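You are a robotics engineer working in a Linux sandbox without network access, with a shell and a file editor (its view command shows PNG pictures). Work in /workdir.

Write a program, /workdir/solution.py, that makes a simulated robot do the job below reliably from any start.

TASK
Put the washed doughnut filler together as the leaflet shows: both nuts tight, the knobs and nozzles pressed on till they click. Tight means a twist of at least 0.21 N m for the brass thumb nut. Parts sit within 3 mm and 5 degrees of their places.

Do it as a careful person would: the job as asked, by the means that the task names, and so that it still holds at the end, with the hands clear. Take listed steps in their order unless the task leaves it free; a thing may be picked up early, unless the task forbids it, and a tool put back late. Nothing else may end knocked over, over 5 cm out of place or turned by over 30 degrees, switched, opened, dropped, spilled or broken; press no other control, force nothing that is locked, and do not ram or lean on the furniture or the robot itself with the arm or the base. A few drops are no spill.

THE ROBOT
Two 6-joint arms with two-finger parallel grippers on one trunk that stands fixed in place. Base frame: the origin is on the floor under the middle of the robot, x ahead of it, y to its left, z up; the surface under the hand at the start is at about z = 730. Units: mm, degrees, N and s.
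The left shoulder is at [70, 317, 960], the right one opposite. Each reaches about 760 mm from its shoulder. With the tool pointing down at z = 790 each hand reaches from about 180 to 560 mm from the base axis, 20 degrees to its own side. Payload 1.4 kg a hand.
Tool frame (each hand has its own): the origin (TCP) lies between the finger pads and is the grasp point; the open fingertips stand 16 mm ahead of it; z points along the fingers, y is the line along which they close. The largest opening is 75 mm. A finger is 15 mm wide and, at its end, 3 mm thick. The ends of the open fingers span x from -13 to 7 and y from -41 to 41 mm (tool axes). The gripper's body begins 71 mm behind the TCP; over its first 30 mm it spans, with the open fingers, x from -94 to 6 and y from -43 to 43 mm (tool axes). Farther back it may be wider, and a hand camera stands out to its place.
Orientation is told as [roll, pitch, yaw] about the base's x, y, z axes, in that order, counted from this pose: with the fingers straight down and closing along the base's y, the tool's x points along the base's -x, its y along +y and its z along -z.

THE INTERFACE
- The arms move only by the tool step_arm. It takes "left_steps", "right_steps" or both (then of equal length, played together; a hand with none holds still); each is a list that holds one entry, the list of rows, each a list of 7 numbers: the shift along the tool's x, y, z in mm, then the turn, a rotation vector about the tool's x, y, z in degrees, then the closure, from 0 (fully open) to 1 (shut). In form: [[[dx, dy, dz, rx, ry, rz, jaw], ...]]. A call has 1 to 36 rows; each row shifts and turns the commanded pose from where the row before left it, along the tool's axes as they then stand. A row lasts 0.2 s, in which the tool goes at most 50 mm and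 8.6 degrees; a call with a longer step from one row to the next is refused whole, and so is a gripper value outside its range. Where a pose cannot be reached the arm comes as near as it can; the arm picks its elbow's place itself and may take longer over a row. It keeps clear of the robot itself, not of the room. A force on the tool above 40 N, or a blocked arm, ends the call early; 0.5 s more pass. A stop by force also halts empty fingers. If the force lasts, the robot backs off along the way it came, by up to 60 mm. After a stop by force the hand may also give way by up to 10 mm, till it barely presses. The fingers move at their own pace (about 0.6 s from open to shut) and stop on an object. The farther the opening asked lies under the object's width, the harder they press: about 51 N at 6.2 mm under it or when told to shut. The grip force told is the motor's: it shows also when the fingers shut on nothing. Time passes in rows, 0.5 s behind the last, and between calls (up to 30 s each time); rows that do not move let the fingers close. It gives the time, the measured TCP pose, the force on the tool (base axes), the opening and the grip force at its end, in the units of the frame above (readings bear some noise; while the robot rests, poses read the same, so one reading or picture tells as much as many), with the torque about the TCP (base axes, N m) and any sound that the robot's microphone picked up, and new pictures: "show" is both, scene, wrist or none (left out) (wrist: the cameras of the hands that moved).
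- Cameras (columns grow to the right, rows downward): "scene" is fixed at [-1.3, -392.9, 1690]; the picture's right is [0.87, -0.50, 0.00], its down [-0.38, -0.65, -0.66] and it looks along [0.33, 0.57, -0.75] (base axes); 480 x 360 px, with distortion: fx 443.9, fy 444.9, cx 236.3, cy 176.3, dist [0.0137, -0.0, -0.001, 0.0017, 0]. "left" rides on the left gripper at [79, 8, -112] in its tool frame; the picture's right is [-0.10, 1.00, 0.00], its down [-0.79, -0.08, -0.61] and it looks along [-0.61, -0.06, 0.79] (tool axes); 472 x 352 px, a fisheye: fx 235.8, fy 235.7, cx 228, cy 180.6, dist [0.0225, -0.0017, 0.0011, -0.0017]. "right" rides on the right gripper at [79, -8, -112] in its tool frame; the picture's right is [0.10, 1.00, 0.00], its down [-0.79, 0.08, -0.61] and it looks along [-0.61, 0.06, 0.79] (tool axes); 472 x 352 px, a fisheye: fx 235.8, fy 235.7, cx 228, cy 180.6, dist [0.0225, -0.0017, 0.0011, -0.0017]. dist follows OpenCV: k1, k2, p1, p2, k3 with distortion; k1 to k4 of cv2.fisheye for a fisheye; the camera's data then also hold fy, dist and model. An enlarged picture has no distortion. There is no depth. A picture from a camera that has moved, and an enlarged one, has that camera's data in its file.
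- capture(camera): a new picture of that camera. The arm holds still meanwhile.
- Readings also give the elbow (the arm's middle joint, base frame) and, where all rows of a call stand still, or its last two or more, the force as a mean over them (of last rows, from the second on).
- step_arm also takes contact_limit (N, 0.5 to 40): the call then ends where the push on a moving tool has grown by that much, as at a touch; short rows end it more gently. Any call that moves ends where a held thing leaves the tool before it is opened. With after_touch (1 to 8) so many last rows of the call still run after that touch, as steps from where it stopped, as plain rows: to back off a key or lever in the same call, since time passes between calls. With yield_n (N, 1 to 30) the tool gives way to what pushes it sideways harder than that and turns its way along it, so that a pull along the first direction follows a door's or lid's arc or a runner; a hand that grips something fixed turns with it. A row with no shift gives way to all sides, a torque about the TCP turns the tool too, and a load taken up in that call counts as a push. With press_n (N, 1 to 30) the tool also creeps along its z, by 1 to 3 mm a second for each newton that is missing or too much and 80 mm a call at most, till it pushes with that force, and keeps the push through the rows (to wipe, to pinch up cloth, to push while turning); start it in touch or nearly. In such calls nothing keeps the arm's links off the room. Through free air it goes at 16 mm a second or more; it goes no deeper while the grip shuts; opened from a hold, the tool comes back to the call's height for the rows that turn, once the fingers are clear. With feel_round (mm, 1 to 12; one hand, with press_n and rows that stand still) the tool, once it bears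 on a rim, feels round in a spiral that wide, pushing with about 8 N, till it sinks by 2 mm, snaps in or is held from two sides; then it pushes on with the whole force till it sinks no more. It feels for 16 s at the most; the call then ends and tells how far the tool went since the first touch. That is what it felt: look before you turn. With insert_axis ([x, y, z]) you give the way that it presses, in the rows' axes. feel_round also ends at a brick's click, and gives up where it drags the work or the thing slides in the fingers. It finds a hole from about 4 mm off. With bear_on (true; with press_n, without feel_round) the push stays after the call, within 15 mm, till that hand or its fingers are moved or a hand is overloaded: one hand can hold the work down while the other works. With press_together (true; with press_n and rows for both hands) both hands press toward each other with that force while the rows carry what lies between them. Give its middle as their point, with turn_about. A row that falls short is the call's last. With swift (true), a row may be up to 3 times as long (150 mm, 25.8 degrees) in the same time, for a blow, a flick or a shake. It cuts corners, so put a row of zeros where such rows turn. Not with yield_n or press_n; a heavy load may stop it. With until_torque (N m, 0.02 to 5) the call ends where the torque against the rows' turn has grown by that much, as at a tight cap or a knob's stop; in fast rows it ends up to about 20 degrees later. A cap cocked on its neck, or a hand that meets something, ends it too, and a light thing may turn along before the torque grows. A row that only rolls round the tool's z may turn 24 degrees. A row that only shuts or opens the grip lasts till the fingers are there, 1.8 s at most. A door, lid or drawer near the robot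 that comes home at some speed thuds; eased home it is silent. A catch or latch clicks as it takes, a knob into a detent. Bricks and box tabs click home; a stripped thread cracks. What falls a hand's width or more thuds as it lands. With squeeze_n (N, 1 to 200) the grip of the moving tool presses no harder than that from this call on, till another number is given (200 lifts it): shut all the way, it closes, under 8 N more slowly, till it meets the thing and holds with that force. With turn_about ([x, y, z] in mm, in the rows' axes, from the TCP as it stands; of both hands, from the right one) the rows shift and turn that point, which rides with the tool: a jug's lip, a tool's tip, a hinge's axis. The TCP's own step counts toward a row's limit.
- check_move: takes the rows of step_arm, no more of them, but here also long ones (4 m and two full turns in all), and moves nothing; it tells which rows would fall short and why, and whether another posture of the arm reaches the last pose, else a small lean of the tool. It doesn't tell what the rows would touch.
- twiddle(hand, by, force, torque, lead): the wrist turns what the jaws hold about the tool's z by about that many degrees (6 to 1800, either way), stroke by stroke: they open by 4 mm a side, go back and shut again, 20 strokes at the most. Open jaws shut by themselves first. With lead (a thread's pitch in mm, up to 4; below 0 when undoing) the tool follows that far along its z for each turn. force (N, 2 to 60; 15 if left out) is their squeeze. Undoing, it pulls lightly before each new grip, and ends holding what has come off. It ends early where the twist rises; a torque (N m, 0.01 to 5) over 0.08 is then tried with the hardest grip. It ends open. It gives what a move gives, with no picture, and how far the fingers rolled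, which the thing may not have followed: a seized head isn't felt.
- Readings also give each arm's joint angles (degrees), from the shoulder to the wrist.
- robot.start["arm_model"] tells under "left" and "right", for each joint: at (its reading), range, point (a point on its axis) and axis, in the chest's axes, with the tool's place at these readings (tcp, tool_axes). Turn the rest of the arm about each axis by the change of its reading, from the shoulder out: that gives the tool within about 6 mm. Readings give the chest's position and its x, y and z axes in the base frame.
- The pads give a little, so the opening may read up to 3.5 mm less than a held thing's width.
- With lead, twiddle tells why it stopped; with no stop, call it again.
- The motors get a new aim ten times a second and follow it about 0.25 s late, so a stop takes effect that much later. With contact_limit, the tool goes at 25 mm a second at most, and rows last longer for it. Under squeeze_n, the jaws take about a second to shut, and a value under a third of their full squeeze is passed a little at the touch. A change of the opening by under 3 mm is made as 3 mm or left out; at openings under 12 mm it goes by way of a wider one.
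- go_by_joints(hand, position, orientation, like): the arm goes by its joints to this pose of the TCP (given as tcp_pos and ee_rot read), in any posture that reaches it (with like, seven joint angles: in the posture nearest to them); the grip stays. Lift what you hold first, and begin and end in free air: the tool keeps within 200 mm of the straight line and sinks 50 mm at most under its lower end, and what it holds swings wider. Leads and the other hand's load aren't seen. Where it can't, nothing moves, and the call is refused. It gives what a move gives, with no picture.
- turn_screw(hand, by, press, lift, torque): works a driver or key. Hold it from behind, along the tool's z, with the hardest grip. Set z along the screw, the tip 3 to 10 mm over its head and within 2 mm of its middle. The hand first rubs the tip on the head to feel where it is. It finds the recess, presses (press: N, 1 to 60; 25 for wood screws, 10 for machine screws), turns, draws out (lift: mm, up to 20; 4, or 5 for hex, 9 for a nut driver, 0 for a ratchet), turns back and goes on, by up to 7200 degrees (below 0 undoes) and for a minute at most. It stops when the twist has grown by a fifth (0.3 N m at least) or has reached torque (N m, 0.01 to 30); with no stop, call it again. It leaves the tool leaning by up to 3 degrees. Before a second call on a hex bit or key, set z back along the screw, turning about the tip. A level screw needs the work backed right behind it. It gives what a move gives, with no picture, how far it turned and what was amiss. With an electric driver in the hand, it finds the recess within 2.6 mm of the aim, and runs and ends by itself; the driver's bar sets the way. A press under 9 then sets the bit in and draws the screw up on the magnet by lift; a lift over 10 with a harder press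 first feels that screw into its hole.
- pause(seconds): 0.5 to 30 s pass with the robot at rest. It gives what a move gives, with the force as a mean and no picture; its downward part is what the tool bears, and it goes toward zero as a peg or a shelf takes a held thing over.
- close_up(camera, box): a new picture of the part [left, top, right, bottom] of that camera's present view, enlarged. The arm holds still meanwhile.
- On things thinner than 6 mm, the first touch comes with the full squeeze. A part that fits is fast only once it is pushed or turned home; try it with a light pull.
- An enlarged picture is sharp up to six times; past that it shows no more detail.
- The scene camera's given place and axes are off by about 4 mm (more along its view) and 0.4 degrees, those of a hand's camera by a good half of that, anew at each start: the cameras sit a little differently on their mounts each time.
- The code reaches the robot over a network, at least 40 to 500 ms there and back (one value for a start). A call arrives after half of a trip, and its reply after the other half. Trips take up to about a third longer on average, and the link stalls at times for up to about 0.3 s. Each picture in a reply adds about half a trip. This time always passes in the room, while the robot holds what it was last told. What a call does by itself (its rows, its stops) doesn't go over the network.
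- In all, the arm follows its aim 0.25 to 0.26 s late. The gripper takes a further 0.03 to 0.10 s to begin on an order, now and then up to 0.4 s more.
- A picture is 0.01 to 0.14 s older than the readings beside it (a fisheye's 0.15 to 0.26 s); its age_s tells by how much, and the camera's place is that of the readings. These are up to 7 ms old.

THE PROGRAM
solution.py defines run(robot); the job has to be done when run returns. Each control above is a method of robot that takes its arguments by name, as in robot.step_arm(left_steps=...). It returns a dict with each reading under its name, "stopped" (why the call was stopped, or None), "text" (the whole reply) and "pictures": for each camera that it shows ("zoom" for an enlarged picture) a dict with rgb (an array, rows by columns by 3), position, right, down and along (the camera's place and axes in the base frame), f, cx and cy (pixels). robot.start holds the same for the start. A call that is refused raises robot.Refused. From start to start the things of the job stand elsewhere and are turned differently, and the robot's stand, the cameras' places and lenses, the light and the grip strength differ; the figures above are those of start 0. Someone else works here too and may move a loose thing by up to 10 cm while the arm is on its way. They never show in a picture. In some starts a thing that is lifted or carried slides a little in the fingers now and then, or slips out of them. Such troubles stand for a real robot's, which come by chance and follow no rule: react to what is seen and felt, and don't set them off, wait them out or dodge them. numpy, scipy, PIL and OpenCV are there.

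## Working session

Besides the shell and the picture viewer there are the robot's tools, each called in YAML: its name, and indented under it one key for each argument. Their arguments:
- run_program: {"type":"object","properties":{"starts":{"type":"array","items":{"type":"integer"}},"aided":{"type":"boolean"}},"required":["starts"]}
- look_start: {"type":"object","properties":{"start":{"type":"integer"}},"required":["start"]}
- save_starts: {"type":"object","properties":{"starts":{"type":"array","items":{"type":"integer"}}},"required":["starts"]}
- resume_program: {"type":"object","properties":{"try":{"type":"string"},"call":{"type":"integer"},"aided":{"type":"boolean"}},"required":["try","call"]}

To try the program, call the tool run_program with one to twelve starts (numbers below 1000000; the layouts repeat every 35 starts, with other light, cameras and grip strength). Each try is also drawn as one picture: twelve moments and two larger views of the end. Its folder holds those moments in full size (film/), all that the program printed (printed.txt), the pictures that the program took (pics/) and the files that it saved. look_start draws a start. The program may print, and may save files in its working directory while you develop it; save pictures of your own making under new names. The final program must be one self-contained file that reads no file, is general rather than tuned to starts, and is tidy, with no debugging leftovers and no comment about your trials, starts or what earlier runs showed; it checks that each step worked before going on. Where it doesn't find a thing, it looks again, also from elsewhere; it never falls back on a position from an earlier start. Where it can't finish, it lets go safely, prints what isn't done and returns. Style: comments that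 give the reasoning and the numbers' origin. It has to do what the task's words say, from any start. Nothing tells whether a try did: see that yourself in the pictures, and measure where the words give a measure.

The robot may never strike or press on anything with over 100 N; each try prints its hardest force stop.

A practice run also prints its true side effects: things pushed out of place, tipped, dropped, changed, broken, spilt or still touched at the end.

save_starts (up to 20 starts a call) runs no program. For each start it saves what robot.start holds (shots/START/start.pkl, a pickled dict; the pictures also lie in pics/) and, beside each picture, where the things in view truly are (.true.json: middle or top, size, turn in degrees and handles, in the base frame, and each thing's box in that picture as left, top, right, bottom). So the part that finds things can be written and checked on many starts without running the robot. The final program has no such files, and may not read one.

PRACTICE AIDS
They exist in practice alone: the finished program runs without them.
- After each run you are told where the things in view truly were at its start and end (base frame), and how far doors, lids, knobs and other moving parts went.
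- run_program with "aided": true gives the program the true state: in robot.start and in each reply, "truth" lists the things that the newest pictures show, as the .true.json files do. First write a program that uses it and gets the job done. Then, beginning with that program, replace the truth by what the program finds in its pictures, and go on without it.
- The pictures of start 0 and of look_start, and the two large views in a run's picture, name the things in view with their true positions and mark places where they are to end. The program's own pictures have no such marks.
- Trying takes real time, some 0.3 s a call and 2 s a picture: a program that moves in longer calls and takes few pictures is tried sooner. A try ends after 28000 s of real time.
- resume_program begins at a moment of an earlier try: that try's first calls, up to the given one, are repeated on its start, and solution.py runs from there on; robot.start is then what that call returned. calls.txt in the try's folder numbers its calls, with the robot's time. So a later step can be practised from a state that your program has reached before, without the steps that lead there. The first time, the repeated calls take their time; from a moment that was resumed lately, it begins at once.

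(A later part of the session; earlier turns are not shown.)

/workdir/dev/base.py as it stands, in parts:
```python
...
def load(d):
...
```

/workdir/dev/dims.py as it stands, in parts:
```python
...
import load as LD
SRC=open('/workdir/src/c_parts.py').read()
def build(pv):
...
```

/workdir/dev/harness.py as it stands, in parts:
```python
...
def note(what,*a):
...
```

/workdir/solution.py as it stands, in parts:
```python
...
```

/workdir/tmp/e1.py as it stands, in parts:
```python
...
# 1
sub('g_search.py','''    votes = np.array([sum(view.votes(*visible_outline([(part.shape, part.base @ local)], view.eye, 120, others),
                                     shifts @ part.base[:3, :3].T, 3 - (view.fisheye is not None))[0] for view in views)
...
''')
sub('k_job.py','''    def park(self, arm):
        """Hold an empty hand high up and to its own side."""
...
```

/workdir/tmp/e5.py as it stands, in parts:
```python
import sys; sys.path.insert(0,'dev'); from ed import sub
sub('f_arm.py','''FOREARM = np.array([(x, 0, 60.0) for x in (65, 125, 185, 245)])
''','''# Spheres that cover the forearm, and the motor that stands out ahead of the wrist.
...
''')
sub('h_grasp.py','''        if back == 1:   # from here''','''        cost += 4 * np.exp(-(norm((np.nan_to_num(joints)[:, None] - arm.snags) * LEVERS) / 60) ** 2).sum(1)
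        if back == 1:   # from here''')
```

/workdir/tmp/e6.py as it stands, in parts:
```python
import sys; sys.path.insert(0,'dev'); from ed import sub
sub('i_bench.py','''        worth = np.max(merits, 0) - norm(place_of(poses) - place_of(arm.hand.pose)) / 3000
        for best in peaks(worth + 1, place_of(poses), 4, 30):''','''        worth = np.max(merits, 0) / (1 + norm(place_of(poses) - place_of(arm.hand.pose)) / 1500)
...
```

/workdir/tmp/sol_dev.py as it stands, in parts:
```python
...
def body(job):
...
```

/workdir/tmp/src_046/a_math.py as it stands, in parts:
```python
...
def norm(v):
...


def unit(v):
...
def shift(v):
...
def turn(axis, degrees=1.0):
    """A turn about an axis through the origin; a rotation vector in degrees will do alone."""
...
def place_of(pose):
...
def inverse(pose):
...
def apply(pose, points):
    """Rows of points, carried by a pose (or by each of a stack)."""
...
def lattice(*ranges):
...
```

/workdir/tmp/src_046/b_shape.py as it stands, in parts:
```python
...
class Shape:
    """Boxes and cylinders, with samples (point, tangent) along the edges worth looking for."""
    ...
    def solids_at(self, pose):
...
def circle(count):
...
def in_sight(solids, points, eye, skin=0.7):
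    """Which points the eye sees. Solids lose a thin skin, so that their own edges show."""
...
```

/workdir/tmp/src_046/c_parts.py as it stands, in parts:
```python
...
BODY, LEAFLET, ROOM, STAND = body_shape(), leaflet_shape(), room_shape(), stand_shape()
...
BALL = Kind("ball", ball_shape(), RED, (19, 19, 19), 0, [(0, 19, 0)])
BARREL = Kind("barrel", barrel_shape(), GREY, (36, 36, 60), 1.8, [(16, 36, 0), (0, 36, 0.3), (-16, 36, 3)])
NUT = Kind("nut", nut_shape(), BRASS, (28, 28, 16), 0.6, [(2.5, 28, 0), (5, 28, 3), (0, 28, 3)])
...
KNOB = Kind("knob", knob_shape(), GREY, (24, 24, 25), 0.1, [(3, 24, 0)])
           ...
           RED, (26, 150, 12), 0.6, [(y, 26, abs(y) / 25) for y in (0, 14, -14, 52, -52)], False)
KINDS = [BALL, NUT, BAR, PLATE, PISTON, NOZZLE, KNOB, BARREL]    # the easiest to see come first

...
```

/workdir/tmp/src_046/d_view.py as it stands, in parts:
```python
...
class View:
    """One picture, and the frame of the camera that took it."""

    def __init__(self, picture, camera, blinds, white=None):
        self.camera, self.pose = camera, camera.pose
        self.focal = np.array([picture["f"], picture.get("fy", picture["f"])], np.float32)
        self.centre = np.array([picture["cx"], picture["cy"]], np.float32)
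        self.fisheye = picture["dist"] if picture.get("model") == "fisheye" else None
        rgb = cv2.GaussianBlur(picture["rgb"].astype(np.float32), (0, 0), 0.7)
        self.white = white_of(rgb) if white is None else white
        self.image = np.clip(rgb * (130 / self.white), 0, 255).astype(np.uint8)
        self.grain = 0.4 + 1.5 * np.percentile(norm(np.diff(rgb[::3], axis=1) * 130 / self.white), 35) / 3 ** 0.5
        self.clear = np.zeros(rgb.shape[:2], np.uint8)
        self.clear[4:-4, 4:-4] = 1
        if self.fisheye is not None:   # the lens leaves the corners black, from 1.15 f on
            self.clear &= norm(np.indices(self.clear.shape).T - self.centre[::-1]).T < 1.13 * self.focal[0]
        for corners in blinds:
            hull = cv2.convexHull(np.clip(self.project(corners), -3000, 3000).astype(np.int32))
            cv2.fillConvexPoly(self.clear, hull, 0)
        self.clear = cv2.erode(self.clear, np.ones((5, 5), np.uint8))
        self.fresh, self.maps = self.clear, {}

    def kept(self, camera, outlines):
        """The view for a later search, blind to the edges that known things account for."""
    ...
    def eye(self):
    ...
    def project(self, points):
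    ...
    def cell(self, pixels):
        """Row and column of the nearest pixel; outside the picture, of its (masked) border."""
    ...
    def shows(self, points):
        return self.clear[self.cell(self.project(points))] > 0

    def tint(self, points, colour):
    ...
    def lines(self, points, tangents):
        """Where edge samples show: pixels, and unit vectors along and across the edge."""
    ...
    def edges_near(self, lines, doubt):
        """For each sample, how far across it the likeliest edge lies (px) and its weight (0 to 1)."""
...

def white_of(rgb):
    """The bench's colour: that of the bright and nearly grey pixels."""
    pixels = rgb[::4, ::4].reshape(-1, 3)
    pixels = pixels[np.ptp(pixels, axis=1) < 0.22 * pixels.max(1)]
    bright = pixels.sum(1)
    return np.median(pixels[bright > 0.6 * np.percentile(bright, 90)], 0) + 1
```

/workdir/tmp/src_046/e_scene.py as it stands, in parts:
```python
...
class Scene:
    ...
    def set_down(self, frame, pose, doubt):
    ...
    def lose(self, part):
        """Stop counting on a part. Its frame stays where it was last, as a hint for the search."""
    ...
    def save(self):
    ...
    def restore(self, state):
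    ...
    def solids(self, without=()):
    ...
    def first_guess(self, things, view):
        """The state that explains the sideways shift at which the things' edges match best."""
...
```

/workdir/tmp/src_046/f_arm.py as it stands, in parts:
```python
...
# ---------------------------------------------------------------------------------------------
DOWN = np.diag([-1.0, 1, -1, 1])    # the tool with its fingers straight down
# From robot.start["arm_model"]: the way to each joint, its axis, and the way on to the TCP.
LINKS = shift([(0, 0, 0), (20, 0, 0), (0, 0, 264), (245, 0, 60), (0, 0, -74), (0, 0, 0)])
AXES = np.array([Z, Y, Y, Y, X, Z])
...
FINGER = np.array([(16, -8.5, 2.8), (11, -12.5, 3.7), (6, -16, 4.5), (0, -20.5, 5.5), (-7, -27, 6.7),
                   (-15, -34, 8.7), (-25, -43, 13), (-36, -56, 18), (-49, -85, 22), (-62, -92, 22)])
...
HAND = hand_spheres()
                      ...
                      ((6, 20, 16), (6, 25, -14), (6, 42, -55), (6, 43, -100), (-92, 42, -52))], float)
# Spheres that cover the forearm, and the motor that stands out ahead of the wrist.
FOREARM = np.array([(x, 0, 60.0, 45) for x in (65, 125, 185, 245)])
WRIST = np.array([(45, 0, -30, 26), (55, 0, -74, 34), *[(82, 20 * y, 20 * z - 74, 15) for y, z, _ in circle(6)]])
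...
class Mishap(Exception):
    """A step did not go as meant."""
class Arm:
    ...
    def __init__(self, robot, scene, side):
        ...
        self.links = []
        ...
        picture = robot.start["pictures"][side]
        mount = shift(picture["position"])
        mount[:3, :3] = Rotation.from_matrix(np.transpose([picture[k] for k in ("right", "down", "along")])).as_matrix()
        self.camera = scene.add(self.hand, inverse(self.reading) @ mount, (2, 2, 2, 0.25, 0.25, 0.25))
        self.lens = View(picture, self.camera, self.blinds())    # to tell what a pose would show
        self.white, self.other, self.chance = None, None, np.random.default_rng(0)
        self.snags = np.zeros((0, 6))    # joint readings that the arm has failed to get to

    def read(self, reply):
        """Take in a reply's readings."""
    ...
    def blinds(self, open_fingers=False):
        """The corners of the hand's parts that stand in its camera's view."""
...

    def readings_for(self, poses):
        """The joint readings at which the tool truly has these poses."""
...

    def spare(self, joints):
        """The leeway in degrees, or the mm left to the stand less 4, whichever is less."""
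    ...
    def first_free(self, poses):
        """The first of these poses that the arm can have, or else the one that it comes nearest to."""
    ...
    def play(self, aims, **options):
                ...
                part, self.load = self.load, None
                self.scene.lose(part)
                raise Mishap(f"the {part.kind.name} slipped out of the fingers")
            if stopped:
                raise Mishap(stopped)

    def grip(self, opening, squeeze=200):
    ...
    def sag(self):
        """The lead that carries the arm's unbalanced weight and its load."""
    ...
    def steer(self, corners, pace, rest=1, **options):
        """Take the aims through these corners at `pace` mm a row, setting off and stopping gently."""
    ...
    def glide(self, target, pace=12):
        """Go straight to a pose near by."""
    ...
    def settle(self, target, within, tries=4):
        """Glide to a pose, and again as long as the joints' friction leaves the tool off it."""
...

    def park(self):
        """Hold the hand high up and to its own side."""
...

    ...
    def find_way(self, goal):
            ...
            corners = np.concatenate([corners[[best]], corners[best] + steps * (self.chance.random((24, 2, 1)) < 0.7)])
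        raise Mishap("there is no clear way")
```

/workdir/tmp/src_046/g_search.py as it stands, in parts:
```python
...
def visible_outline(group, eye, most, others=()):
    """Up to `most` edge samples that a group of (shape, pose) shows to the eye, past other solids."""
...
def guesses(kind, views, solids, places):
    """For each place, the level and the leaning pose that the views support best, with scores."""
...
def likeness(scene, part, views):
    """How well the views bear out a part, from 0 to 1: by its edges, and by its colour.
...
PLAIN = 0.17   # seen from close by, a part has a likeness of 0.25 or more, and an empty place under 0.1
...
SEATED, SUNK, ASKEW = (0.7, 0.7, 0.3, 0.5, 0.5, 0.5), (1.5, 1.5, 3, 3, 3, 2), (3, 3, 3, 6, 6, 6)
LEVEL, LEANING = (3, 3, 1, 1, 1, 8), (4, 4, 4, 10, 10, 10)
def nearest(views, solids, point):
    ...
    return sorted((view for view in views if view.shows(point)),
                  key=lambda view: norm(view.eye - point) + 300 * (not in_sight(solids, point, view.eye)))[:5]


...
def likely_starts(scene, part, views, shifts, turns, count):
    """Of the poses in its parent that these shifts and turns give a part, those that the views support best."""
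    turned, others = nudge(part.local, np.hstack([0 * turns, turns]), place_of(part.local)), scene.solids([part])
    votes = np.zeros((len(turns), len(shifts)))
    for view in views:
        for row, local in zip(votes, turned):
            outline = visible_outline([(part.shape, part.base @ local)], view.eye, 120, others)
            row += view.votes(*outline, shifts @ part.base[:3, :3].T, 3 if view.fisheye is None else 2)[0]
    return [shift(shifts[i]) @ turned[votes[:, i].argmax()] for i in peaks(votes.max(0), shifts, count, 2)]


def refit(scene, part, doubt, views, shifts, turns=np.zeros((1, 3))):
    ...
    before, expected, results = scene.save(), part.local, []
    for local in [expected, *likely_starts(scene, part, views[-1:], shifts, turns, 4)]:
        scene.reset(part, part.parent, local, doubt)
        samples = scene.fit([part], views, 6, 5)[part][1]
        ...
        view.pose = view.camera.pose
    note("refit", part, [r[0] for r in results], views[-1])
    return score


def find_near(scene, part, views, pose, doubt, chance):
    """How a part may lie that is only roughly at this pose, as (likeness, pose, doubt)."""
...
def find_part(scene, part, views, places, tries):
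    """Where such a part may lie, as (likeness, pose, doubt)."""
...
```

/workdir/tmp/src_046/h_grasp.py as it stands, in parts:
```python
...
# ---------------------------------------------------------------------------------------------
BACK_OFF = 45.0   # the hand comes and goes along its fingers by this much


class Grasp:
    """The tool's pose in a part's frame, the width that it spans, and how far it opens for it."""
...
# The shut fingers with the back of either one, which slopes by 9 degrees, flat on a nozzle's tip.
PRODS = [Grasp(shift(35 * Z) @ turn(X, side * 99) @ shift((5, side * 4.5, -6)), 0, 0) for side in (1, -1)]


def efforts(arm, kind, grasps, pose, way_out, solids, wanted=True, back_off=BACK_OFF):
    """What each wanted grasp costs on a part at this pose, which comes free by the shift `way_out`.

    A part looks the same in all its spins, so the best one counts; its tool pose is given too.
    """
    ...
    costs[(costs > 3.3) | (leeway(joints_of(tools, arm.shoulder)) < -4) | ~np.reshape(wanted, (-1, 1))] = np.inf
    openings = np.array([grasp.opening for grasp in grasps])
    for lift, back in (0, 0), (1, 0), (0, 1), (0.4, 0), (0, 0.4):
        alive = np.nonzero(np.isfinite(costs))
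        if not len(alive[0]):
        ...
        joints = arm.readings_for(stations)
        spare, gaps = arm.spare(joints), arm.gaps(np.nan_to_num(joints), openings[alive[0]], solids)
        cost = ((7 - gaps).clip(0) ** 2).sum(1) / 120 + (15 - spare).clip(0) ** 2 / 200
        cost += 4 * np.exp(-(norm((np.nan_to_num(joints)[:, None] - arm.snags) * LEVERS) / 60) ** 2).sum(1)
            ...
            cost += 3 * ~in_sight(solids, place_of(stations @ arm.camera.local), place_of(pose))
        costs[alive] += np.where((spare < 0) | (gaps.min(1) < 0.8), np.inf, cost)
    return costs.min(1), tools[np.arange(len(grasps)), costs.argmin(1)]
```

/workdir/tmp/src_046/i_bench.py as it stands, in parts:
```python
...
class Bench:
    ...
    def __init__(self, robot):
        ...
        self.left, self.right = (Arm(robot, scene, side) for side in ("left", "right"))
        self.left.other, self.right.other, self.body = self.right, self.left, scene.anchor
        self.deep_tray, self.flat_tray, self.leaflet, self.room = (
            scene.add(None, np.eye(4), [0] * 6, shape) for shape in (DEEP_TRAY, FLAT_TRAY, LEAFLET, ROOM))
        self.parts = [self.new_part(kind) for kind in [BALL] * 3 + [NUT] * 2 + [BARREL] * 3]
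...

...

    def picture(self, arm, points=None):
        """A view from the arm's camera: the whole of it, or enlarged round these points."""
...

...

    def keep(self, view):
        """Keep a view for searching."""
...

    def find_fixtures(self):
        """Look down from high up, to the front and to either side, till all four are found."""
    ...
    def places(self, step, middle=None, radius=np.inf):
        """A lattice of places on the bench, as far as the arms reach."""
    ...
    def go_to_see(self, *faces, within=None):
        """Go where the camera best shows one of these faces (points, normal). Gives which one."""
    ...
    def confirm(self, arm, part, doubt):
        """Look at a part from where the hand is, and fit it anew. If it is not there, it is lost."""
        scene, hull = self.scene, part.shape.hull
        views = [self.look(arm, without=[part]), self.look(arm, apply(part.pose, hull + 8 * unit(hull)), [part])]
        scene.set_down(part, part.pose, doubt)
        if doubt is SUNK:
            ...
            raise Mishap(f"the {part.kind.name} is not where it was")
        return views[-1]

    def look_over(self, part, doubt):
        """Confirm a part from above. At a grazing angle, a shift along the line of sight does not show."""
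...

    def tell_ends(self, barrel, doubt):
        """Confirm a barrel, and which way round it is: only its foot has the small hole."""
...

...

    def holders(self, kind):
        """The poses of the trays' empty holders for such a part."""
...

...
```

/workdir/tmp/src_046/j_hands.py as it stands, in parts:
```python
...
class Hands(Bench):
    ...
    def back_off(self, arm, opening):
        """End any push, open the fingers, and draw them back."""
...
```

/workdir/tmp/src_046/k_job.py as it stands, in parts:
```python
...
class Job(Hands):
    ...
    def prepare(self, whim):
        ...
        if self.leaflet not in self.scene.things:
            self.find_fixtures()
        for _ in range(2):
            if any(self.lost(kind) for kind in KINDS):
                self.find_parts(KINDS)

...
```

resume_program:
  try: "046_start25"
  call: 858

```text
start 25: the program ran to its end; ended at 1568 s after 3 calls; force stops 0; side effects: filler nozzle1 is still touched; picture: runs/047_start25/film.png
truly, at the start (base frame, mm): red valve ball middle [233.0, 343.0, 739.0], turned -174.0 degrees; steel barrel middle [565.0, 337.0, 760.0], turned -97.0 degrees; white piston middle [451.0, 531.0, 796.0], turned -87.0 degrees; red valve ball middle [429.0, 374.0, 739.0], turned -54.0 degrees; steel barrel middle [512.0, 609.0, 760.0], turned 28.0 degrees; white piston middle [454.0, 476.0, 796.0], turned -87.0 degrees; red valve ball middle [310.0, 302.0, 739.0], turned -166.0 degrees; steel barrel middle [256.0, 253.0, 760.0], turned -97.0 degrees; white piston middle [457.0, 421.0, 796.0], turned -87.0 degrees; grey clamp plate middle [329.0, -107.0, 760.0], turned -13.0 degrees; red press bar middle [314.0, -173.0, 760.0], turned -13.0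 degrees; black knob middle [286.0, 522.0, 763.0], turned -87.0 degrees; white nozzle middle [255.0, -14.0, 750.0], turned -103.0 degrees; black knob middle [289.0, 467.0, 762.0], turned -87.0 degrees; white nozzle middle [267.0, 40.0, 750.0], turned -103.0 degrees; black knob middle [292.0, 412.0, 762.0], turned -87.0 degrees
truly, at the end (base frame, mm): red valve ball middle [375.0, 226.0, 786.0], turned -109.0 degrees; steel barrel middle [375.0, 280.0, 827.0], turned -82.0 degrees; white piston middle [374.0, 225.0, 860.0], turned -106.0 degrees; red valve ball middle [375.0, 170.0, 786.0], turned -50.0 degrees; steel barrel middle [374.0, 170.0, 827.0], turned 44.0 degrees; white piston middle [374.0, 170.0, 861.0], turned 1.0 degrees; red valve ball middle [375.0, 281.0, 786.0], turned -31.0 degrees; steel barrel middle [374.0, 225.0, 827.0], turned -24.0 degrees; white piston middle [374.0, 281.0, 860.0], turned -15.0 degrees; grey clamp plate middle [374.0, 225.0, 859.0], turned -90.0 degrees; red press bar middle [374.0, 226.0, 902.0], turned -90.0 degrees; black knob middle [374.0, 170.0, 921.0], turned -59.0 degrees; white nozzle middle [280.0, 281.0, 777.0], turned -90.0 degrees; black knob middle [374.0, 225.0, 921.0], turned -45.0 degrees; white nozzle middle [303.0, 225.0, 780.0], turned -90.0 degrees; black knob middle [374.0, 281.0, 921.0], turned -45.0 degrees
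[190.63945479 180.8571681 ] {'position': array([-190.2, -452.2, 1551.7]), 'right': array([ 0.7568, -0.6537,  0.    ]), 'down': array([-0.4288, -0.4964, -0.7548]), 'along': array([ 0.4934,  0.5712, -0.656 ]), 'f': 447.5, 'cx': 236.3, 'cy': 176.3, 'fy': 448.5, 'dist': array([ 0.0137, -0.    , -0.001 ,  0.0017,  0.    ]), 'model': 'radial', 'age_s': 0.141}
[150, 150, 230, 210] (358, 480, 3) {'position': array([-190.2, -452.2, 1551.7]), 'right': array([ 0.7568, -0.6537,  0.    ]), 'down': array([-0.4288, -0.4964, -0.7548]), 'along': array([ 0.4934,  0.5712, -0.656 ]), 'f': 2676.3, 'cx': 516.9, 'cy': 156.9, 'age_s': 0.116}
[130, 135, 250, 225] (358, 480, 3) {'position': array([-190.2, -452.2, 1551.7]), 'right': array([ 0.7568, -0.6537,  0.    ]), 'down': array([-0.4288, -0.4964, -0.7548]), 'along': array([ 0.4934,  0.5712, -0.656 ]), 'f': 1785.8, 'cx': 424.7, 'cy': 164.3, 'age_s': 0.128}
```

```bash
cd /workdir && python -c "
import cv2,numpy as np
ims=[cv2.imread('runs/047_start25/a_%s.png'%n)[:358] for n in ('scene','zoom30','zoom45')]
cv2.imwrite('tmp/s.png',np.hstack(ims))
import glob,json
for f in sorted(glob.glob('shots/*/pics/000_scene.json'))[:35:3]:
    j=json.load(open(f)); print(f.split('/')[1],j.get('position'),j.get('along'))
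"
```

```text
0 [-1.3, -392.9, 1690.0] [0.3321, 0.5733, -0.7491]
11 [-89.9, -424.1, 1530.8] [0.5082, 0.5526, -0.6606]
14 [-35.2, 205.4, 1852.0] [0.3857, -0.0271, -0.9222]
17 [-169.3, -343.9, 1611.4] [0.4703, 0.5668, -0.6765]
2 [-168.2, -404.9, 1511.4] [0.591, 0.5253, -0.6122]
36 [-26.8, -348.1, 1699.9] [0.3863, 0.5291, -0.7555]
39 [-187.7, -639.0, 1877.2] [0.4325, 0.5641, -0.7034]
41 [-37.5, -449.9, 1543.8] [0.4204, 0.6092, -0.6724]
44 [-81.8, 698.5, 1589.7] [0.4447, -0.4102, -0.7962]
47 [-130.5, -468.2, 1485.7] [0.5515, 0.6012, -0.5783]
5 [103.3, 22.5, 1947.2] [0.1489, 0.2121, -0.9658]
52 [-80.3, -379.8, 1641.6] [0.4276, 0.5681, -0.7032]
```

View /workdir/tmp/s.png

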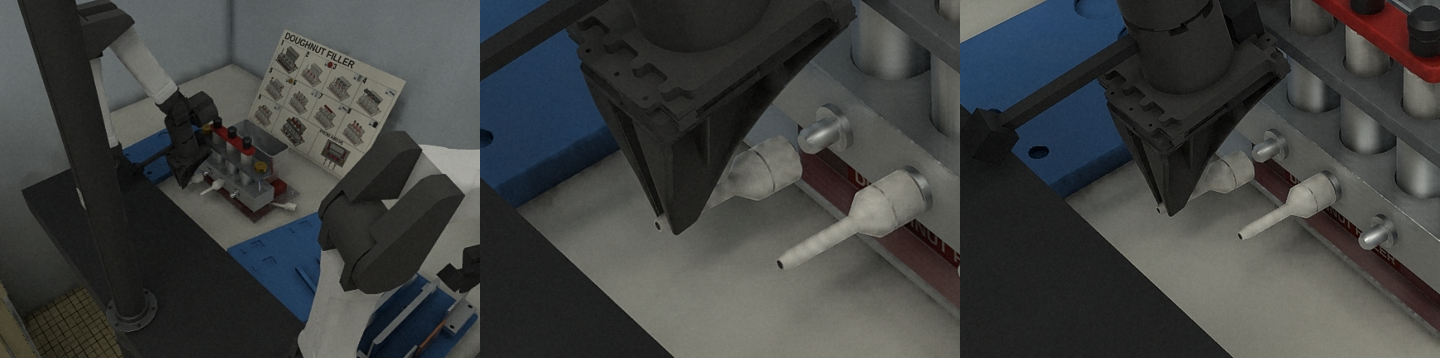

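```bash
cd /workdir && python -c "
import glob,json,numpy as np
rows=[]
for f in glob.glob('shots/*/pics/000_scene.json'):
    j=json.load(open(f)); s=int(f.split('/')[1]); d=np.array(j['position'])-[400,230,830]
    rows.append((s%35,s,round(np.degrees(np.arctan2(d[1],-d[0]))),round(np.degrees(np.arctan2(d[2],np.hypot(*d[:2])))),round(np.linalg.norm(d))))
print(' '.join('%d/%d:az%d,el%d,%d;'%r for r in sorted(rows)))
"; for d in runs/046_start*; do echo -n "$(basename $d) "; grep -E '^ *[0-9]+ +[0-9]+ +[0-9]+ +[0-9]+' $d/dev.log | tail -1 | cut -c1-22 | tr '\n' ' '; grep -c -e capture -e close_up $d/calls.txt; done; stat -c '%y %n' runs/046_start*/solution.py runs/046_start*/dev.log | cut -c12-19,36- | sort | head -30
```

```text
0/0:az-57,el49,1135; 0/35:az-57,el45,1136; 1/1:az-53,el34,1112; 1/36:az-54,el50,1128; 2/2:az-48,el39,1091; 2/37:az-44,el38,1090; 3/3:az-55,el53,1113; 3/38:az-62,el55,1116; 4/4:az35,el72,1100; 4/39:az-56,el45,1482; 5/5:az-35,el72,1174; 5/40:az-55,el42,1162; 6/6:az-63,el48,1084; 6/41:az-57,el41,1079; 7/7:az-24,el77,1068; 7/42:az-57,el51,1093; 8/8:az-59,el45,1108; 8/43:az-52,el37,1107; 9/9:az-53,el69,1087; 9/44:az44,el49,1014; 10/10:az-62,el38,1111; 10/45:az-48,el48,1124; 11/11:az-53,el41,1077; 11/46:az-45,el43,1080; 12/12:az-59,el40,1099; 12/47:az-53,el37,1095; 13/13:az-52,el49,1130; 13/48:az-45,el38,1124; 14/14:az-3,el67,1111; 14/49:az-18,el76,1113; 15/15:az-49,el41,1143; 15/50:az-63,el38,1133; 16/16:az-56,el41,1101; 16/51:az-12,el76,1097; 17/17:az-45,el44,1124; 17/52:az-52,el46,1123; 18/18:az-61,el40,2360; 18/53:az-45,el44,1123; 19/19:az-58,el37,1105; 19/54:az-62,el46,1110;
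046_start109  835 1654 153 2166 tra 210
046_start20  852 1803 149 2351 tra 218
046_start21  978 1766 186 2323 tra 251
046_start22  870 1702 158 2206 tra 215
046_start23  593 1139 143 1630 Tra 150
046_start24 1092 2354 245 2894 Tra 247
046_start25  988 1861 253 2525 Tra 255
046_start26  993 2022 221 2715 Tra 256
046_start35  731 1291 111 2191 Tra 136
046_start77  485 1045 338 1634 Tra 217
046_start78  957 1641 182 2257 tra 236
046_start83  941 1640 194 2278 tra 246
15:38:03 runs/046_start26/solution.py
15:38:05 runs/046_start23/solution.py
15:38:05 runs/046_start35/solution.py
15:38:06 runs/046_start20/solution.py
15:38:32 runs/046_start22/solution.py
15:38:35 runs/046_start77/solution.py
15:38:36 runs/046_start21/solution.py
15:38:36 runs/046_start25/solution.py
15:39:01 runs/046_start78/solution.py
15:39:02 runs/046_start24/solution.py
15:39:04 runs/046_start109/solution.py
15:39:06 runs/046_start83/solution.py
16:05:15 runs/046_start23/dev.log
16:05:50 runs/046_start77/dev.log
16:14:36 runs/046_start35/dev.log
16:15:11 runs/046_start109/dev.log
16:15:19 runs/046_start22/dev.log
16:16:38 runs/046_start78/dev.log
16:17:04 runs/046_start83/dev.log
16:17:17 runs/046_start20/dev.log
16:17:20 runs/046_start21/dev.log
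16:20:41 runs/046_start25/dev.log
16:23:18 runs/046_start26/dev.log
16:27:16 runs/046_start24/dev.log
```

```bash
cd /workdir && cat src/a_math.py src/b_shape.py
```

```text
import contextlib
import copy
import functools
import itertools

import cv2
import numpy as np
from scipy.spatial.transform import Rotation

# ---------------------------------------------------------------------------------------------
# Poses are 4 x 4 matrices, in mm; every helper also takes stacks of them.
# ---------------------------------------------------------------------------------------------
X, Y, Z = np.eye(3)


def norm(v):
    return np.linalg.norm(v, axis=-1)


def unit(v):
    v = np.asarray(v, float)
    return v / (norm(v)[..., None] + 1e-12)


def shift(v):
    v = np.asarray(v, float)
    pose = np.tile(np.eye(4), v.shape[:-1] + (1, 1))
    pose[..., :3, 3] = v
    return pose


def turn(axis, degrees=1.0):
    """A turn about an axis through the origin; a rotation vector in degrees will do alone."""
    vector = np.asarray(axis, float) * np.asarray(degrees, float)[..., None]
    pose = shift(0 * vector)
    matrices = Rotation.from_rotvec(vector.reshape(-1, 3), degrees=True).as_matrix()
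    pose[..., :3, :3] = matrices.reshape(vector.shape + (3,))
    return pose


def turn_of(pose):
    """The rotation vector of a pose, in degrees."""
    vectors = Rotation.from_matrix(pose[..., :3, :3].reshape(-1, 3, 3)).as_rotvec(degrees=True)
    return vectors.reshape(pose.shape[:-2] + (3,))


def place_of(pose):
    return pose[..., :3, 3]


def inverse(pose):
    return np.linalg.inv(pose)


def apply(pose, points):
    """Rows of points, carried by a pose (or by each of a stack)."""
    return points @ np.swapaxes(pose[..., :3, :3], -1, -2) + pose[..., None, :3, 3]


def nudge(pose, twist, about):
    """The pose after a shift twist[:3] and a turn twist[3:] about a point, in base axes."""
    return shift(about + twist[..., :3]) @ turn(twist[..., 3:]) @ shift(-about) @ pose


def twist_between(start, end, about):
    """The twist that nudges `start` into `end`."""
    step = end @ inverse(start)
    return np.concatenate([apply(step, about[None])[..., 0, :] - about, turn_of(step)], -1)


def between(start, end, shares):
    """Poses on the straight way from one pose to another."""
    shares = np.asarray(shares, float)[..., None]
    about = place_of(start)
    return nudge(start, shares * twist_between(start, end, about), about)


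def angle(a, b):
    return np.degrees(np.arccos(np.clip((unit(a) * unit(b)).sum(-1), -1, 1)))


def swing(a, b):
    """The least turn that takes direction a to direction b."""
    axis = np.cross(a, b)
    return turn(unit(axis + 1e-9 * np.cross(a, [0.6, 0.8, 0.1])), angle(a, b))


def lattice(*ranges):
    return np.array(list(itertools.product(*ranges)), float)


# ---------------------------------------------------------------------------------------------
# Shapes: what a thing fills (for clearance and sight lines) and which edges it shows.
# ---------------------------------------------------------------------------------------------
class Shape:
    """Boxes and cylinders, with samples (point, tangent) along the edges worth looking for."""

    def __init__(self, step=5.0, side_step=None):
        self.step, self.side_step = step, side_step or step
        self.solids = []   # (frame, half sizes, is a cylinder along the frame's z)
        self.cones = []    # (frame, r0, z0, r1, z1): round faces, whose outline depends on the view
        self.edges = np.zeros((0, 9))    # point, tangent, and for a hole's rim the normal of its face
        self.radius = 0    # of a ball

    def line(self, a, b):
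        a, b = np.array(a, float), np.array(b, float)
        count = max(2, int(norm(b - a) / self.step))
        shares = np.linspace(0.06, 0.94, count)[:, None]   # corners are rounded
        self.add_edges(np.eye(4), a + shares * (b - a), np.tile(unit(b - a), (count, 1)))

    def ring(self, centre, radius, frame=np.eye(4), count=None, face=0):
        """A circle round the frame's z; that of a hole lies in a face that looks up (1) or down (-1)."""
        around = circle(count or max(12, int(8 * radius / self.step)))
        self.add_edges(frame, np.array(centre) + radius * around, np.cross(Z, around), face)

    def add_edges(self, frame, points, tangents, face=0):
        rows = np.hstack([apply(frame, points), tangents @ frame[:3, :3].T, 0 * points + face * frame[:3, 2]])
        self.edges = np.vstack([self.edges, rows])

    def box(self, xs, ys, zs, rims=(), corners=False, frame=np.eye(4)):
        """A box; `rims` are the heights at which its outline counts as an edge."""
        low, high = np.array([xs, ys, zs], float).T
        self.solids.append((frame @ shift((low + high) / 2), (high - low) / 2, False))
        for z in rims:
            for i in (0, 1):
                self.line((xs[0], ys[i], z), (xs[1], ys[i], z))
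                self.line((xs[i], ys[0], z), (xs[i], ys[1], z))
        if corners:
            for x, y in itertools.product(xs, ys):
                self.line((x, y, zs[0]), (x, y, zs[1]))

    def lathe(self, sections, rings=(), frame=np.eye(4)):
        """A round thing along the frame's z: sections (r0, z0, r1, z1) and edge rings (r, z)."""
        for r0, z0, r1, z1 in sections:
            r = (r0 + r1) / 2
            self.solids.append((frame @ shift((z0 + z1) / 2 * Z), np.array([r, r, (z1 - z0) / 2]), True))
            self.cones.append((frame, r0, z0, r1, z1))
        for r, z in rings:
            self.ring(z * Z, r, frame)

    def outline(self, pose, eye):
        """Points and tangents of all edges, hidden or not, at a pose (or a stack) from the eye."""
        eye = apply(inverse(pose), eye[None])
        spots, ways, faces = np.split(self.edges, 3, 1)
        # A hole that is seen from under 12 degrees is no more than a line, so it is sunk out of sight.
        points = [spots - 3 * faces * ((unit(eye - spots) * faces).sum(-1, keepdims=True) < 0.2)]
        tangents = [np.broadcast_to(ways, points[0].shape)]
        for frame, r0, z0, r1, z1 in self.cones:
            local = apply(inverse(frame), eye)
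            # The sight line grazes a cone along the two generators at this angle from the eye.
            level = r0 + (r1 - r0) / (z1 - z0) * (local[..., 2] - z0)
            graze = np.arccos(np.clip(level / (norm(local[..., :2]) + 1e-6), -1, 1))
            shares = np.linspace(0.1, 0.9, max(2, int((z1 - z0) / self.side_step)))[:, None]
            for side in (-1, 1):
                a = np.arctan2(local[..., 1], local[..., 0]) + side * graze
                out = np.stack([np.cos(a), np.sin(a), 0 * a], -1)
                along = (r1 - r0) * out + (z1 - z0) * Z
                points.append(apply(frame, r0 * out + z0 * Z + shares * along))
                tangents.append(np.broadcast_to(unit(along) @ frame[:3, :3].T, points[-1].shape))
        if self.radius:
            sight, share = unit(eye), self.radius / norm(eye)[..., None]
            across = unit(np.cross(sight, [0.01, 1, 0]))
            around = circle(24)
            out = around[:, :1] * across + around[:, 1:2] * np.cross(sight, across)
            points.append(self.radius * (share * sight + np.sqrt(np.abs(1 - share ** 2)) * out))
            tangents.append(np.cross(sight, out))
        return (apply(pose, np.concatenate(points, -2)),
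                np.concatenate(tangents, -2) @ np.swapaxes(pose[..., :3, :3], -1, -2))

    @property
    def skin(self):
        """Points well inside the shape, at which a picture should have its colour."""
        spots = np.vstack([0.55 * np.eye(3), -0.55 * np.eye(3)])
        return np.concatenate([apply(frame, spots * half) for frame, half, _ in self.solids])

    def hull(self):
        """Points all over the surface, some 12 mm apart."""
        points = []
        for frame, half, is_round in self.solids:
            xs, ys, zs = (np.linspace(-h, h, 2 + int(h / 7)) for h in half)
            section = half[0] * circle(8) if is_round else lattice(xs, ys, [0])
            points += [apply(frame, section + z * Z) for z in zs]
        return np.concatenate(points)

    def solids_at(self, pose):
        return [(pose @ frame, half, is_round) for frame, half, is_round in self.solids]


def circle(count):
    a = np.arange(count) * 2 * np.pi / count
    return np.stack([np.cos(a), np.sin(a), 0 * a], 1)


def gap(solids, points, reach=30.0):
    """Each point's distance from the nearest solid: below 0 inside, `reach` at the most."""
    flat = points.reshape(-1, 3)
    x, y, z = np.ascontiguousarray(flat.T, np.float32)
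    spans = [(c.min() - reach, c.max() + reach) for c in (x, y, z)]
    result = np.full(len(flat), float(reach))
    for frame, half, is_round in solids:
        middle, size = place_of(frame), np.abs(frame[:3, :3]) @ half
        if any(m + s < low or m - s > high for m, s, (low, high) in zip(middle, size, spans)):
            continue
        low, high = np.float32(middle - size - reach), np.float32(middle + size + reach)
        near = np.flatnonzero((z < high[2]) & (z > low[2]) & (x < high[0]) & (x > low[0])
                              & (y < high[1]) & (y > low[1]))
        local = np.abs((flat[near] - middle) @ frame[:3, :3])
        over = local - half
        if is_round:
            over = np.stack([norm(local[:, :2]) - half[0], over[:, 2]], 1)
        result[near] = np.minimum(result[near], norm(np.maximum(over, 0)) + np.minimum(over.max(1), 0))
    return result.reshape(points.shape[:-1])


def in_sight(solids, points, eye, skin=0.7):
    """Which points the eye sees. Solids lose a thin skin, so that their own edges show."""
    flat = points.reshape(-1, 3)
    seen = np.ones(len(flat), bool)
    rays = unit(flat - eye)
    for frame, half, is_round in solids:
        to_middle = place_of(frame) - eye
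        near = np.flatnonzero(seen & (rays @ to_middle > np.sqrt(max(0, to_middle @ to_middle - half @ half)))
                              if to_middle @ to_middle > half @ half else seen)
        if not len(near):
            continue
        start = -to_middle @ frame[:3, :3]
        way = (flat[near] - eye) @ frame[:3, :3] + 1e-9
        inner = np.maximum(half - skin, 0.1)
        a, b = (-inner - start) / way, (inner - start) / way
        enter, leave = np.minimum(a, b).max(1), np.maximum(a, b).min(1)
        if is_round:
            square = (way[:, :2] ** 2).sum(1)
            middle = -(way[:, :2] @ start[:2]) / square
            root = np.sqrt(np.maximum(middle ** 2 - (start[:2] @ start[:2] - inner[0] ** 2) / square, 0))
            enter, leave = np.maximum(enter, middle - root), np.minimum(leave, middle + root)
        seen[near] = ~((enter < leave) & (enter < 1) & (leave > 0))
    return seen.reshape(points.shape[:-1])
```

```bash
cd /workdir && cat > tmp/t31.py <<'E'
import glob,pickle,numpy as np,sys
for d in sorted(glob.glob('/workdir/runs/0[234]*')):
    try: f=open(d+'/log.pkl','rb')
    except: continue
    if 'left the tool' not in open(d+'/calls.txt').read() and 'left the tool' not in open(d+'/dev.log').read(): continue
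    hist=[];i=0;grip=None
    while True:
        try: n,k,r=pickle.load(f)
        except: break
        if 'left_tcp_pos' in r:
            w=r['left_grip_width']; p=np.array(r['left_tcp_pos']); ff=r['left_finger_force']
            if ff>5 and grip is None: grip=(i,p,w,r['time_s'])
            if r.get('stopped') and 'left the tool' in r['stopped'] and grip:
                print(d[-12:],i,'grip@',grip[0],'w',grip[2],'->',w,'moved',np.round(p-grip[1]),'dt %.1f'%(r['time_s']-grip[3]),r['stopped'][8:20],'of',len(k.get('left_steps',[[]])[0]),'heard',r.get('heard'))
            if ff<2: grip=None
        i+=1
E
python tmp/t31.py
```

```text
s/022_start4 64 grip@ 48 w 27.7 -> 0.0 moved [21. -4.  5.] dt 29.3 in row 5 (le of 8 heard None
s/032_start4 81 grip@ 80 w 6.5 -> 0.0 moved [ 0. -0. 35.] dt 2.0 in row 7 (le of 7 heard None
/037_start17 542 grip@ 540 w 25.9 -> 0.0 moved [-14. -45. 123.] dt 3.7 in row 5 (le of 32 heard None
/040_start48 716 grip@ 714 w 20.5 -> 0.0 moved [  21. -450.   34.] dt 8.8 in row 27 (l of 27 heard None
/040_start53 842 grip@ 840 w 6.6 -> 0.0 moved [ -6. 156.  57.] dt 4.5 in row 8 (le of 11 heard None
/040_start74 138 grip@ 136 w 34.8 -> 0.0 moved [26.  1. 77.] dt 3.0 in row 4 (le of 20 heard None
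/040_start74 186 grip@ 184 w 34.4 -> 0.0 moved [32. -9. 43.] dt 4.2 in row 8 (le of 27 heard None
/046_start23 288 grip@ 260 w 26.0 -> 0.0 moved [-72.  16.  74.] dt 75.3 in row 15 (l of 24 heard None
/046_start24 1074 grip@ 1073 w 6.0 -> 0.0 moved [ 14. -43. 100.] dt 2.5 in row 5 (le of 21 heard thud
/046_start25 755 grip@ 753 w 6.5 -> 0.0 moved [-44.  40. 119.] dt 4.3 in row 6 (le of 19 heard None
/046_start35 289 grip@ 287 w 27.8 -> 0.0 moved [ 59. -41.  48.] dt 4.1 in row 6 (le of 34 heard None
/046_start77 230 grip@ 229 w 25.8 -> 6.6 moved [ 1. -1. 27.] dt 1.7 in row 6 (le of 6 heard None
```

```bash
cd /workdir && cp tmp/sol_dev.py solution.py && cat > tmp/e50.py <<'E'
import sys; sys.path.insert(0,'dev'); from ed import sub
# ---- views
sub('d_view.py','''    def __init__(self, picture, camera, blinds, white=None):
        self.camera, self.pose = camera, camera.pose
''','''    def __init__(self, picture, camera, blinds=(), white=None, screens=()):
        """Blinds are the corners of things right before the lens, screens the solids of the robot farther off."""
        self.camera, self.pose, self.screens = camera, camera.pose, list(screens)
''')
sub('d_view.py','''        return self.clear[self.cell(self.project(points))] > 0
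''','''        return (self.clear[self.cell(self.project(points))] > 0) & in_sight(self.screens, points, self.eye)
''')
sub('d_view.py','''def white_of(rgb):''','''def camera_of(picture):
    """The pose of the camera that took a picture, as the robot tells it."""
    pose = shift(picture["position"])
    pose[:3, :3] = Rotation.from_matrix(np.transpose([picture[k] for k in ("right", "down", "along")])).as_matrix()
    return pose


def white_of(rgb):''')
sub('b_shape.py','''    rays = unit(flat - eye)
''','''    rays = unit(flat - eye) if solids else None
''')
# ---- arm
sub('f_arm.py','''        mount = shift(picture["position"])
        mount[:3, :3] = Rotation.from_matrix(np.transpose([picture[k] for k in ("right", "down", "along")])).as_matrix()
        self.camera = scene.add(self.hand, inverse(self.reading) @ mount, (2, 2, 2, 0.25, 0.25, 0.25))
''','''        self.camera = scene.add(self.hand, inverse(self.reading) @ camera_of(picture), (2, 2, 2, 0.25, 0.25, 0.25))
''')
sub('f_arm.py','''        self.snags = np.zeros((0, 6))    # joint readings that the arm has failed to get to
''','''        self.snags = np.zeros((0, 6))    # joint readings that the arm has failed to get to
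        self.margin = 0.8                # the least room for the fingers round a part
''')
sub('f_arm.py','''    def readings_for(self, poses):''','''    def view(self, picture):
        if self.white is None:   # the first picture, over the bench, shows how the camera sits on the hand
            view = View(picture, self.camera, self.blinds(True))
            self.scene.fit(self.fingers, [view], 8, 10, self.scene.first_guess(self.fingers, view))
            self.white = view.white
        return View(picture, self.camera, self.blinds(), self.white)

    def screens(self):
        """Boxes that cover the arm, as it stands in the fixed camera's view."""
        shape = Shape()
        for (front, _, _), (back, far, thick) in zip(FINGER, [*FINGER[1:-1], (-78, -94, 27)]):
            for side in 1, -1:
                shape.box((far - 2, 7), sorted(side * (self.opening / 2 + np.array([-1, thick + 2]))), (back, front + 2))
        covers = zip([self.hand, *self.links[1:4]], (HAND[HAND[:, 3] > 13], UPPER_ARM, FOREARM, WRIST), (3, 15, 15, 8))
        return shape.solids_at(self.hand.pose) + [(frame.pose @ shift(sphere[:3]), np.full(3, sphere[3] + more), False)
                                                  for frame, spheres, more in covers for sphere in spheres]

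    def readings_for(self, poses):''')
sub('f_arm.py','''# Spheres that cover the forearm, and the motor that stands out ahead of the wrist.
''','''# Spheres that cover the arm's long links, and the motor that stands out ahead of the wrist.
UPPER_ARM = np.array([(0, 0, z, 45.0) for z in (70, 140, 210, 280)])
''')
sub('f_arm.py','''                self.scene.lose(part)
                raise Mishap(f"the {part.kind.name} slipped out of the fingers")
''','''                self.scene.lose(part)
                if self.opening > 2:    # it has sunk onto something, and they have shut on a thinner piece of it
                    self.back_off(part.grasp.opening)
                raise Mishap(f"the {part.kind.name} slipped out of the fingers")
''')
sub('f_arm.py','''    def park(self):''','''    def back_off(self, opening):
        """End any push, open the fingers, and draw them back."""
        self.steer([self.joints + self.sag()], 10, 0)
        self.grip(opening)
        self.glide(self.first_free(self.hand.pose @ shift(np.outer((BACK_OFF, 35, 25), -Z))))

    def park(self):''')
sub('f_arm.py','''DOWN = np.diag([-1.0, 1, -1, 1])    # the tool with its fingers straight down
''','''DOWN = np.diag([-1.0, 1, -1, 1])    # the tool with its fingers straight down
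BACK_OFF = 45.0                     # the hand comes and goes along its fingers by this much
''')
sub('f_arm.py','''        raise Mishap("there is no clear way")
''','''        raise Mishap("there is no clear way")


class Watcher:
    """The fixed camera. Enlarged, it shows from the side what a hand's camera sees only end on."""
    side, load = "scene", None

    def __init__(self, robot, scene, arms):
        picture = robot.start["pictures"][self.side]
        self.robot, self.arms, self.white = robot, arms, None
        self.camera = scene.add(None, camera_of(picture), (5, 5, 5, 0.4, 0.4, 0.4))
        self.lens = View(picture, self.camera)

    def screens(self):
        return STAND.solids + [box for arm in self.arms for box in arm.screens()]

    def view(self, picture):
        view = View(picture, self.camera, (), self.white, self.screens())
        self.white = view.white
        return view


''')
sub('h_grasp.py','''BACK_OFF = 45.0   # the hand comes and goes along its fingers by this much


''','')
sub('h_grasp.py','''    openings = np.array([grasp.opening for grasp in grasps])
    for lift, back in (0, 0), (1, 0), (0, 1), (0.4, 0), (0, 0.4):
''','''    wide, shut = np.transpose([(grasp.opening, grasp.width) for grasp in grasps])
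    for lift, back, openings in (0, 0, wide), (1, 0, shut), (0, 1, wide), (0.3, 0, shut), (0, 0.4, wide), (0, 0, shut):
''')
sub('h_grasp.py','''        spare, gaps = arm.spare(joints), arm.gaps(np.nan_to_num(joints), openings[alive[0]], solids)
''','''        spare = arm.spare(joints)
        gaps = arm.gaps(np.nan_to_num(joints), openings[alive[0]], solids + [*pushed] * (not lift))
''')
sub('h_grasp.py','''        costs[alive] += np.where((spare < 0) | (gaps.min(1) < 0.8), np.inf, cost)
''','''        cost *= bool(lift or openings is wide)
        costs[alive] += np.where((spare < 0) | (gaps.min(1) < arm.margin), np.inf, cost)
''')
sub('h_grasp.py','''def efforts(arm, kind, grasps, pose, way_out, solids, wanted=True, back_off=BACK_OFF):
    """What each wanted grasp costs on a part at this pose, which comes free by the shift `way_out`.

''','''# The shut fingers as a thing to push with, leaning any way about their tips.
POKES = [Grasp(turn(X, roll) @ turn(Y, pitch) @ DOWN @ shift((2, 0, -13)), 0, 0)
         for roll in (0, 20, -20, 40, -40) for pitch in (0, 20, -20, 40, -40)]


def efforts(arm, kind, grasps, pose, way_out, solids, wanted=True, back_off=BACK_OFF, pushed=()):
    """What each wanted grasp costs on a part at this pose, which comes free by the shift `way_out`.

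    The `pushed` solids count only before that shift.
''')
sub('h_grasp.py','''for side in (1, -1)]


# The shut fingers as a thing''','''for side in (1, -1)]
# The shut fingers as a thing''')
# ---- search
sub('g_search.py','''                  key=lambda view: norm(view.eye - point) + 300 * (not in_sight(solids, point, view.eye)))[:5]
''','''                  key=lambda view: (norm(view.eye - point) + 300 * (not in_sight(solids, point, view.eye))) / view.focal[0])[:5]
''')
sub('g_search.py','''    votes = np.zeros((len(turns), len(shifts)))
    for view in views:
        for row, local in zip(votes, turned):
            outline = visible_outline([(part.shape, part.base @ local)], view.eye, 120, others)
''','''    votes = np.zeros((len(turns), 1)) - 0.2 * norm(shifts)    # along a line of sight, the least shift is to win
    for view in views:
        for row, local in zip(votes, turned):
            outline = visible_outline([(part.shape, part.base @ local)], view.eye, 120, others + view.screens)
''')
sub('g_search.py','''    for local in [expected, *likely_starts(scene, part, views[-1:], shifts, turns, 4)]:
''','''    enlarged = [view for view in views if view.fisheye is None]
    for local in [expected, *likely_starts(scene, part, enlarged, shifts, turns, 4)]:
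''')
sub('g_search.py','''    note("refit", part, [r[0] for r in results], views[-1])
    return score
''','''    note("refit", part, [r[0] for r in results] + [-likeness(scene, part, [view]) for view in enlarged], enlarged)
    return max(score, likeness(scene, part, [view for view in views if not view.screens]))
''')
# ---- bench
sub('i_bench.py','''        self.left.other, self.right.other, self.body = self.right, self.left, scene.anchor
''','''        self.left.other, self.right.other, self.body = self.right, self.left, scene.anchor
        self.watcher = Watcher(robot, scene, (self.left, self.right))
''')
s=open('src/i_bench.py').read(); a=s.index('    def picture(self'); b=s.index('    def keep(self')
s=s[:a]+'''    def picture(self, eye, points=None):
        """A view from an arm's camera or the watcher's: the whole of it, or enlarged round these points."""
        if points is None:
            return eye.view(eye.robot.capture(camera=eye.side)["pictures"][eye.side])
        eye.lens.pose = eye.camera.pose
        pixels, size = eye.lens.project(points), np.array(eye.lens.clear.shape[::-1])
        border, least = (8, 30) if eye is self.watcher else (15, 50)    # 30 px make the sharpest picture
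        half = np.clip(np.ptp(pixels, axis=0).max() / 2 + border, least, 150)
        middle = np.clip((pixels.min(0) + pixels.max(0)) / 2, half + 1, size - 1 - half)
        box = [int(v) for v in (*(middle - half), *(middle + half))]
        return eye.view(eye.robot.close_up(camera=eye.side, box=box)["pictures"]["zoom"])

    def look(self, eye, points=None, without=()):
        """Take a picture and correct the scene by it. Gives the view."""
        scene, view = self.scene, self.picture(eye, points)
        things = [thing for thing in scene.things if thing is not self.leaflet and thing not in without]
        before, is_rough = scene.save(), points is None or eye is self.watcher
        guess = scene.first_guess([thing for thing in things if thing is not eye.load], view) if is_rough else None
        matched, expected = sum(scene.fit(things, [view], 6, 4 if is_rough else 7, guess).values())
        note("look", eye, view, things, matched, expected)
        if matched < 0.25 * expected:   # a true match finds half of the edges or more
            scene.restore(before)
            view.pose = eye.camera.pose
        return view

    def side_views(self, part, points, spots=None):
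        """The watcher's view round these points, unless the part, or these spots of it, are hidden from it."""
        lens, spots = self.watcher.lens, apply(part.pose, part.shape.hull) if spots is None else spots
        lens.pose = self.watcher.camera.pose
        seen = lens.shows(spots) & in_sight(self.scene.solids([part]) + self.watcher.screens(), spots, lens.eye)
        return [self.look(self.watcher, points, [part])] if seen.mean() > 0.2 else []

'''+s[b:]
open('src/i_bench.py','w').write(s)
sub('i_bench.py','''        scene, hull = self.scene, part.shape.hull
        views = [self.look(arm, without=[part]), self.look(arm, apply(part.pose, hull + 8 * unit(hull)), [part])]
''','''        scene, hull = self.scene, part.shape.hull + 8 * unit(part.shape.hull)
        views = [self.look(arm, without=[part]), self.look(arm, apply(part.pose, hull), [part]),
                 *self.side_views(part, apply(part.pose, hull))]
''')
sub('i_bench.py','''        return views[-1]

    def look_over''','''        return views[1]

    def look_over''')
s=open('src/i_bench.py').read(); a=s.index('    def tell_ends'); b=s.index('    def holders')
s=s[:a]+'''    def tell_ends(self, part, doubt):
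        """Confirm a part, and which way round it is, by the ring that only its foot shows."""
        radius, heights = MARKS[part.kind]
        ends = np.array([np.eye(4), turn(X, 180)]) @ shift(part.kind.size[2] / 2 * Z)
        seen = self.go_to_see(*[(apply(end, 8 * circle(5) + Z), end[:3, 2]) for end in part.pose @ ends])
        view = self.confirm(self.left, part, doubt)
        end = part.pose @ ends[seen]
        tangents, slack = np.cross(Z, circle(30)) @ end[:3, :3].T, 0.7 * view.focal[0] / norm(view.eye - place_of(end))
        ring = max(view.edges_near(view.lines(apply(end, radius * circle(30) + off), tangents), np.full(30, slack))[1].mean()
                   for off in lattice((-1.5, 0, 1.5), (-1.5, 0, 1.5), heights))
        note("ends", part, seen, ring)
        if (ring > 0.3) != seen:    # most of it is found where it is there, and a tenth where it is not
            part.local = part.local @ shift(heights[-1] * Z) @ turn(X, 180)
            self.confirm(self.left, part, doubt)

    def best_fit(self, part, guesses, close):
        """How a part lies, as (likeness, pose, doubt), by enlarged views and by guesses (pose, doubt)."""
        scene, views, results = self.scene, self.views[-12:], []

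        def best_with(guesses):
            for pose, doubt in guesses:
                settle(scene, part, pose, doubt, views)
                score = settle(scene, part, part.pose, doubt, close, 6)
                results.append((score * (0.85 if doubt in (ASKEW, LEANING) else 1), part.pose, doubt))
            return max(results, key=lambda result: result[0])

        score, pose, doubt = best_with(guesses)
        if 0.3 * PLAIN < score < 1.6 * PLAIN and part.kind is not BALL:    # it may lie otherwise than guessed
            found = find_part(scene, part, [views[-1], *close], self.places(3, place_of(guesses[0][0]), 24), 2)
            score, pose, doubt = best_with(item[1:] for item in found)
        if 0.6 * PLAIN < score < 1.6 * PLAIN and part.kind is not BALL:
            found = find_near(scene, part, views + close, pose, LEANING, self.chance)
            score, pose, doubt = best_with(item[1:] for item in found)
        if score > 0.6 * PLAIN and part.kind is KNOB:    # or the other way round
            score, pose, doubt = best_with([(pose @ turn(X, 180), doubt)])
        note("inspect", part, [r[0] for r in results], pose, close)
        return score, pose, doubt

    def inspect(self, part, guesses):
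        """Go close, and keep the guess (pose, doubt) that enlarged views bear out, if any."""
        scene, arm, middle = self.scene, self.left, place_of(guesses[0][0])
        spots = middle + 0.5 * part.kind.size.min() * np.array([X, -X, Y, -Y, Z])
        self.go_to_see((spots, Z))
        wide, points = self.look(arm), middle + 0.6 * part.kind.size.max() * np.vstack([np.eye(3), -np.eye(3)])
        close = [self.picture(arm, points), *self.side_views(part, points, spots)]
        self.views.append(scene.kept(wide, scene.things))
        score, pose, doubt = self.best_fit(part, guesses, [scene.kept(view, scene.things) for view in close])
        if score > PLAIN:
            scene.set_down(part, pose, doubt)
            scene.things.append(part)
            part.lie = doubt
            if part.kind in MARKS:
                self.tell_ends(part, doubt)

'''+s[b:]
open('src/i_bench.py','w').write(s)
sub('c_parts.py','''KINDS = [BALL''','''# The radius of a ring that only a part's foot has: a hole, or a boss that may stand out by 5 mm.
MARKS = {BARREL: (6.9, [0]), NUT: (7.6, [0, 2.5, 5])}
KINDS = [BALL''')
sub('k_job.py','''            self.find_fixtures()
''','''            self.find_fixtures()
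            for reach in 280, 130:    # the watcher's place is told from the filler and the trays round it
                self.look(self.watcher, apply(self.body.pose, reach * circle(8) + 50 * Z))
''')
E
python tmp/e50.py && grep -n "back_off(" src/*.py
```

```text
src/f_arm.py:242:                    self.back_off(part.grasp.opening)
src/f_arm.py:314:    def back_off(self, opening):
src/j_hands.py:97:            self.back_off(arm, max(grasp.opening, arm.opening + 8))
src/j_hands.py:104:    def back_off(self, arm, opening):
src/j_hands.py:230:        self.back_off(arm, part.grasp.opening)
src/k_job.py:307:            self.back_off(arm, 42)
```

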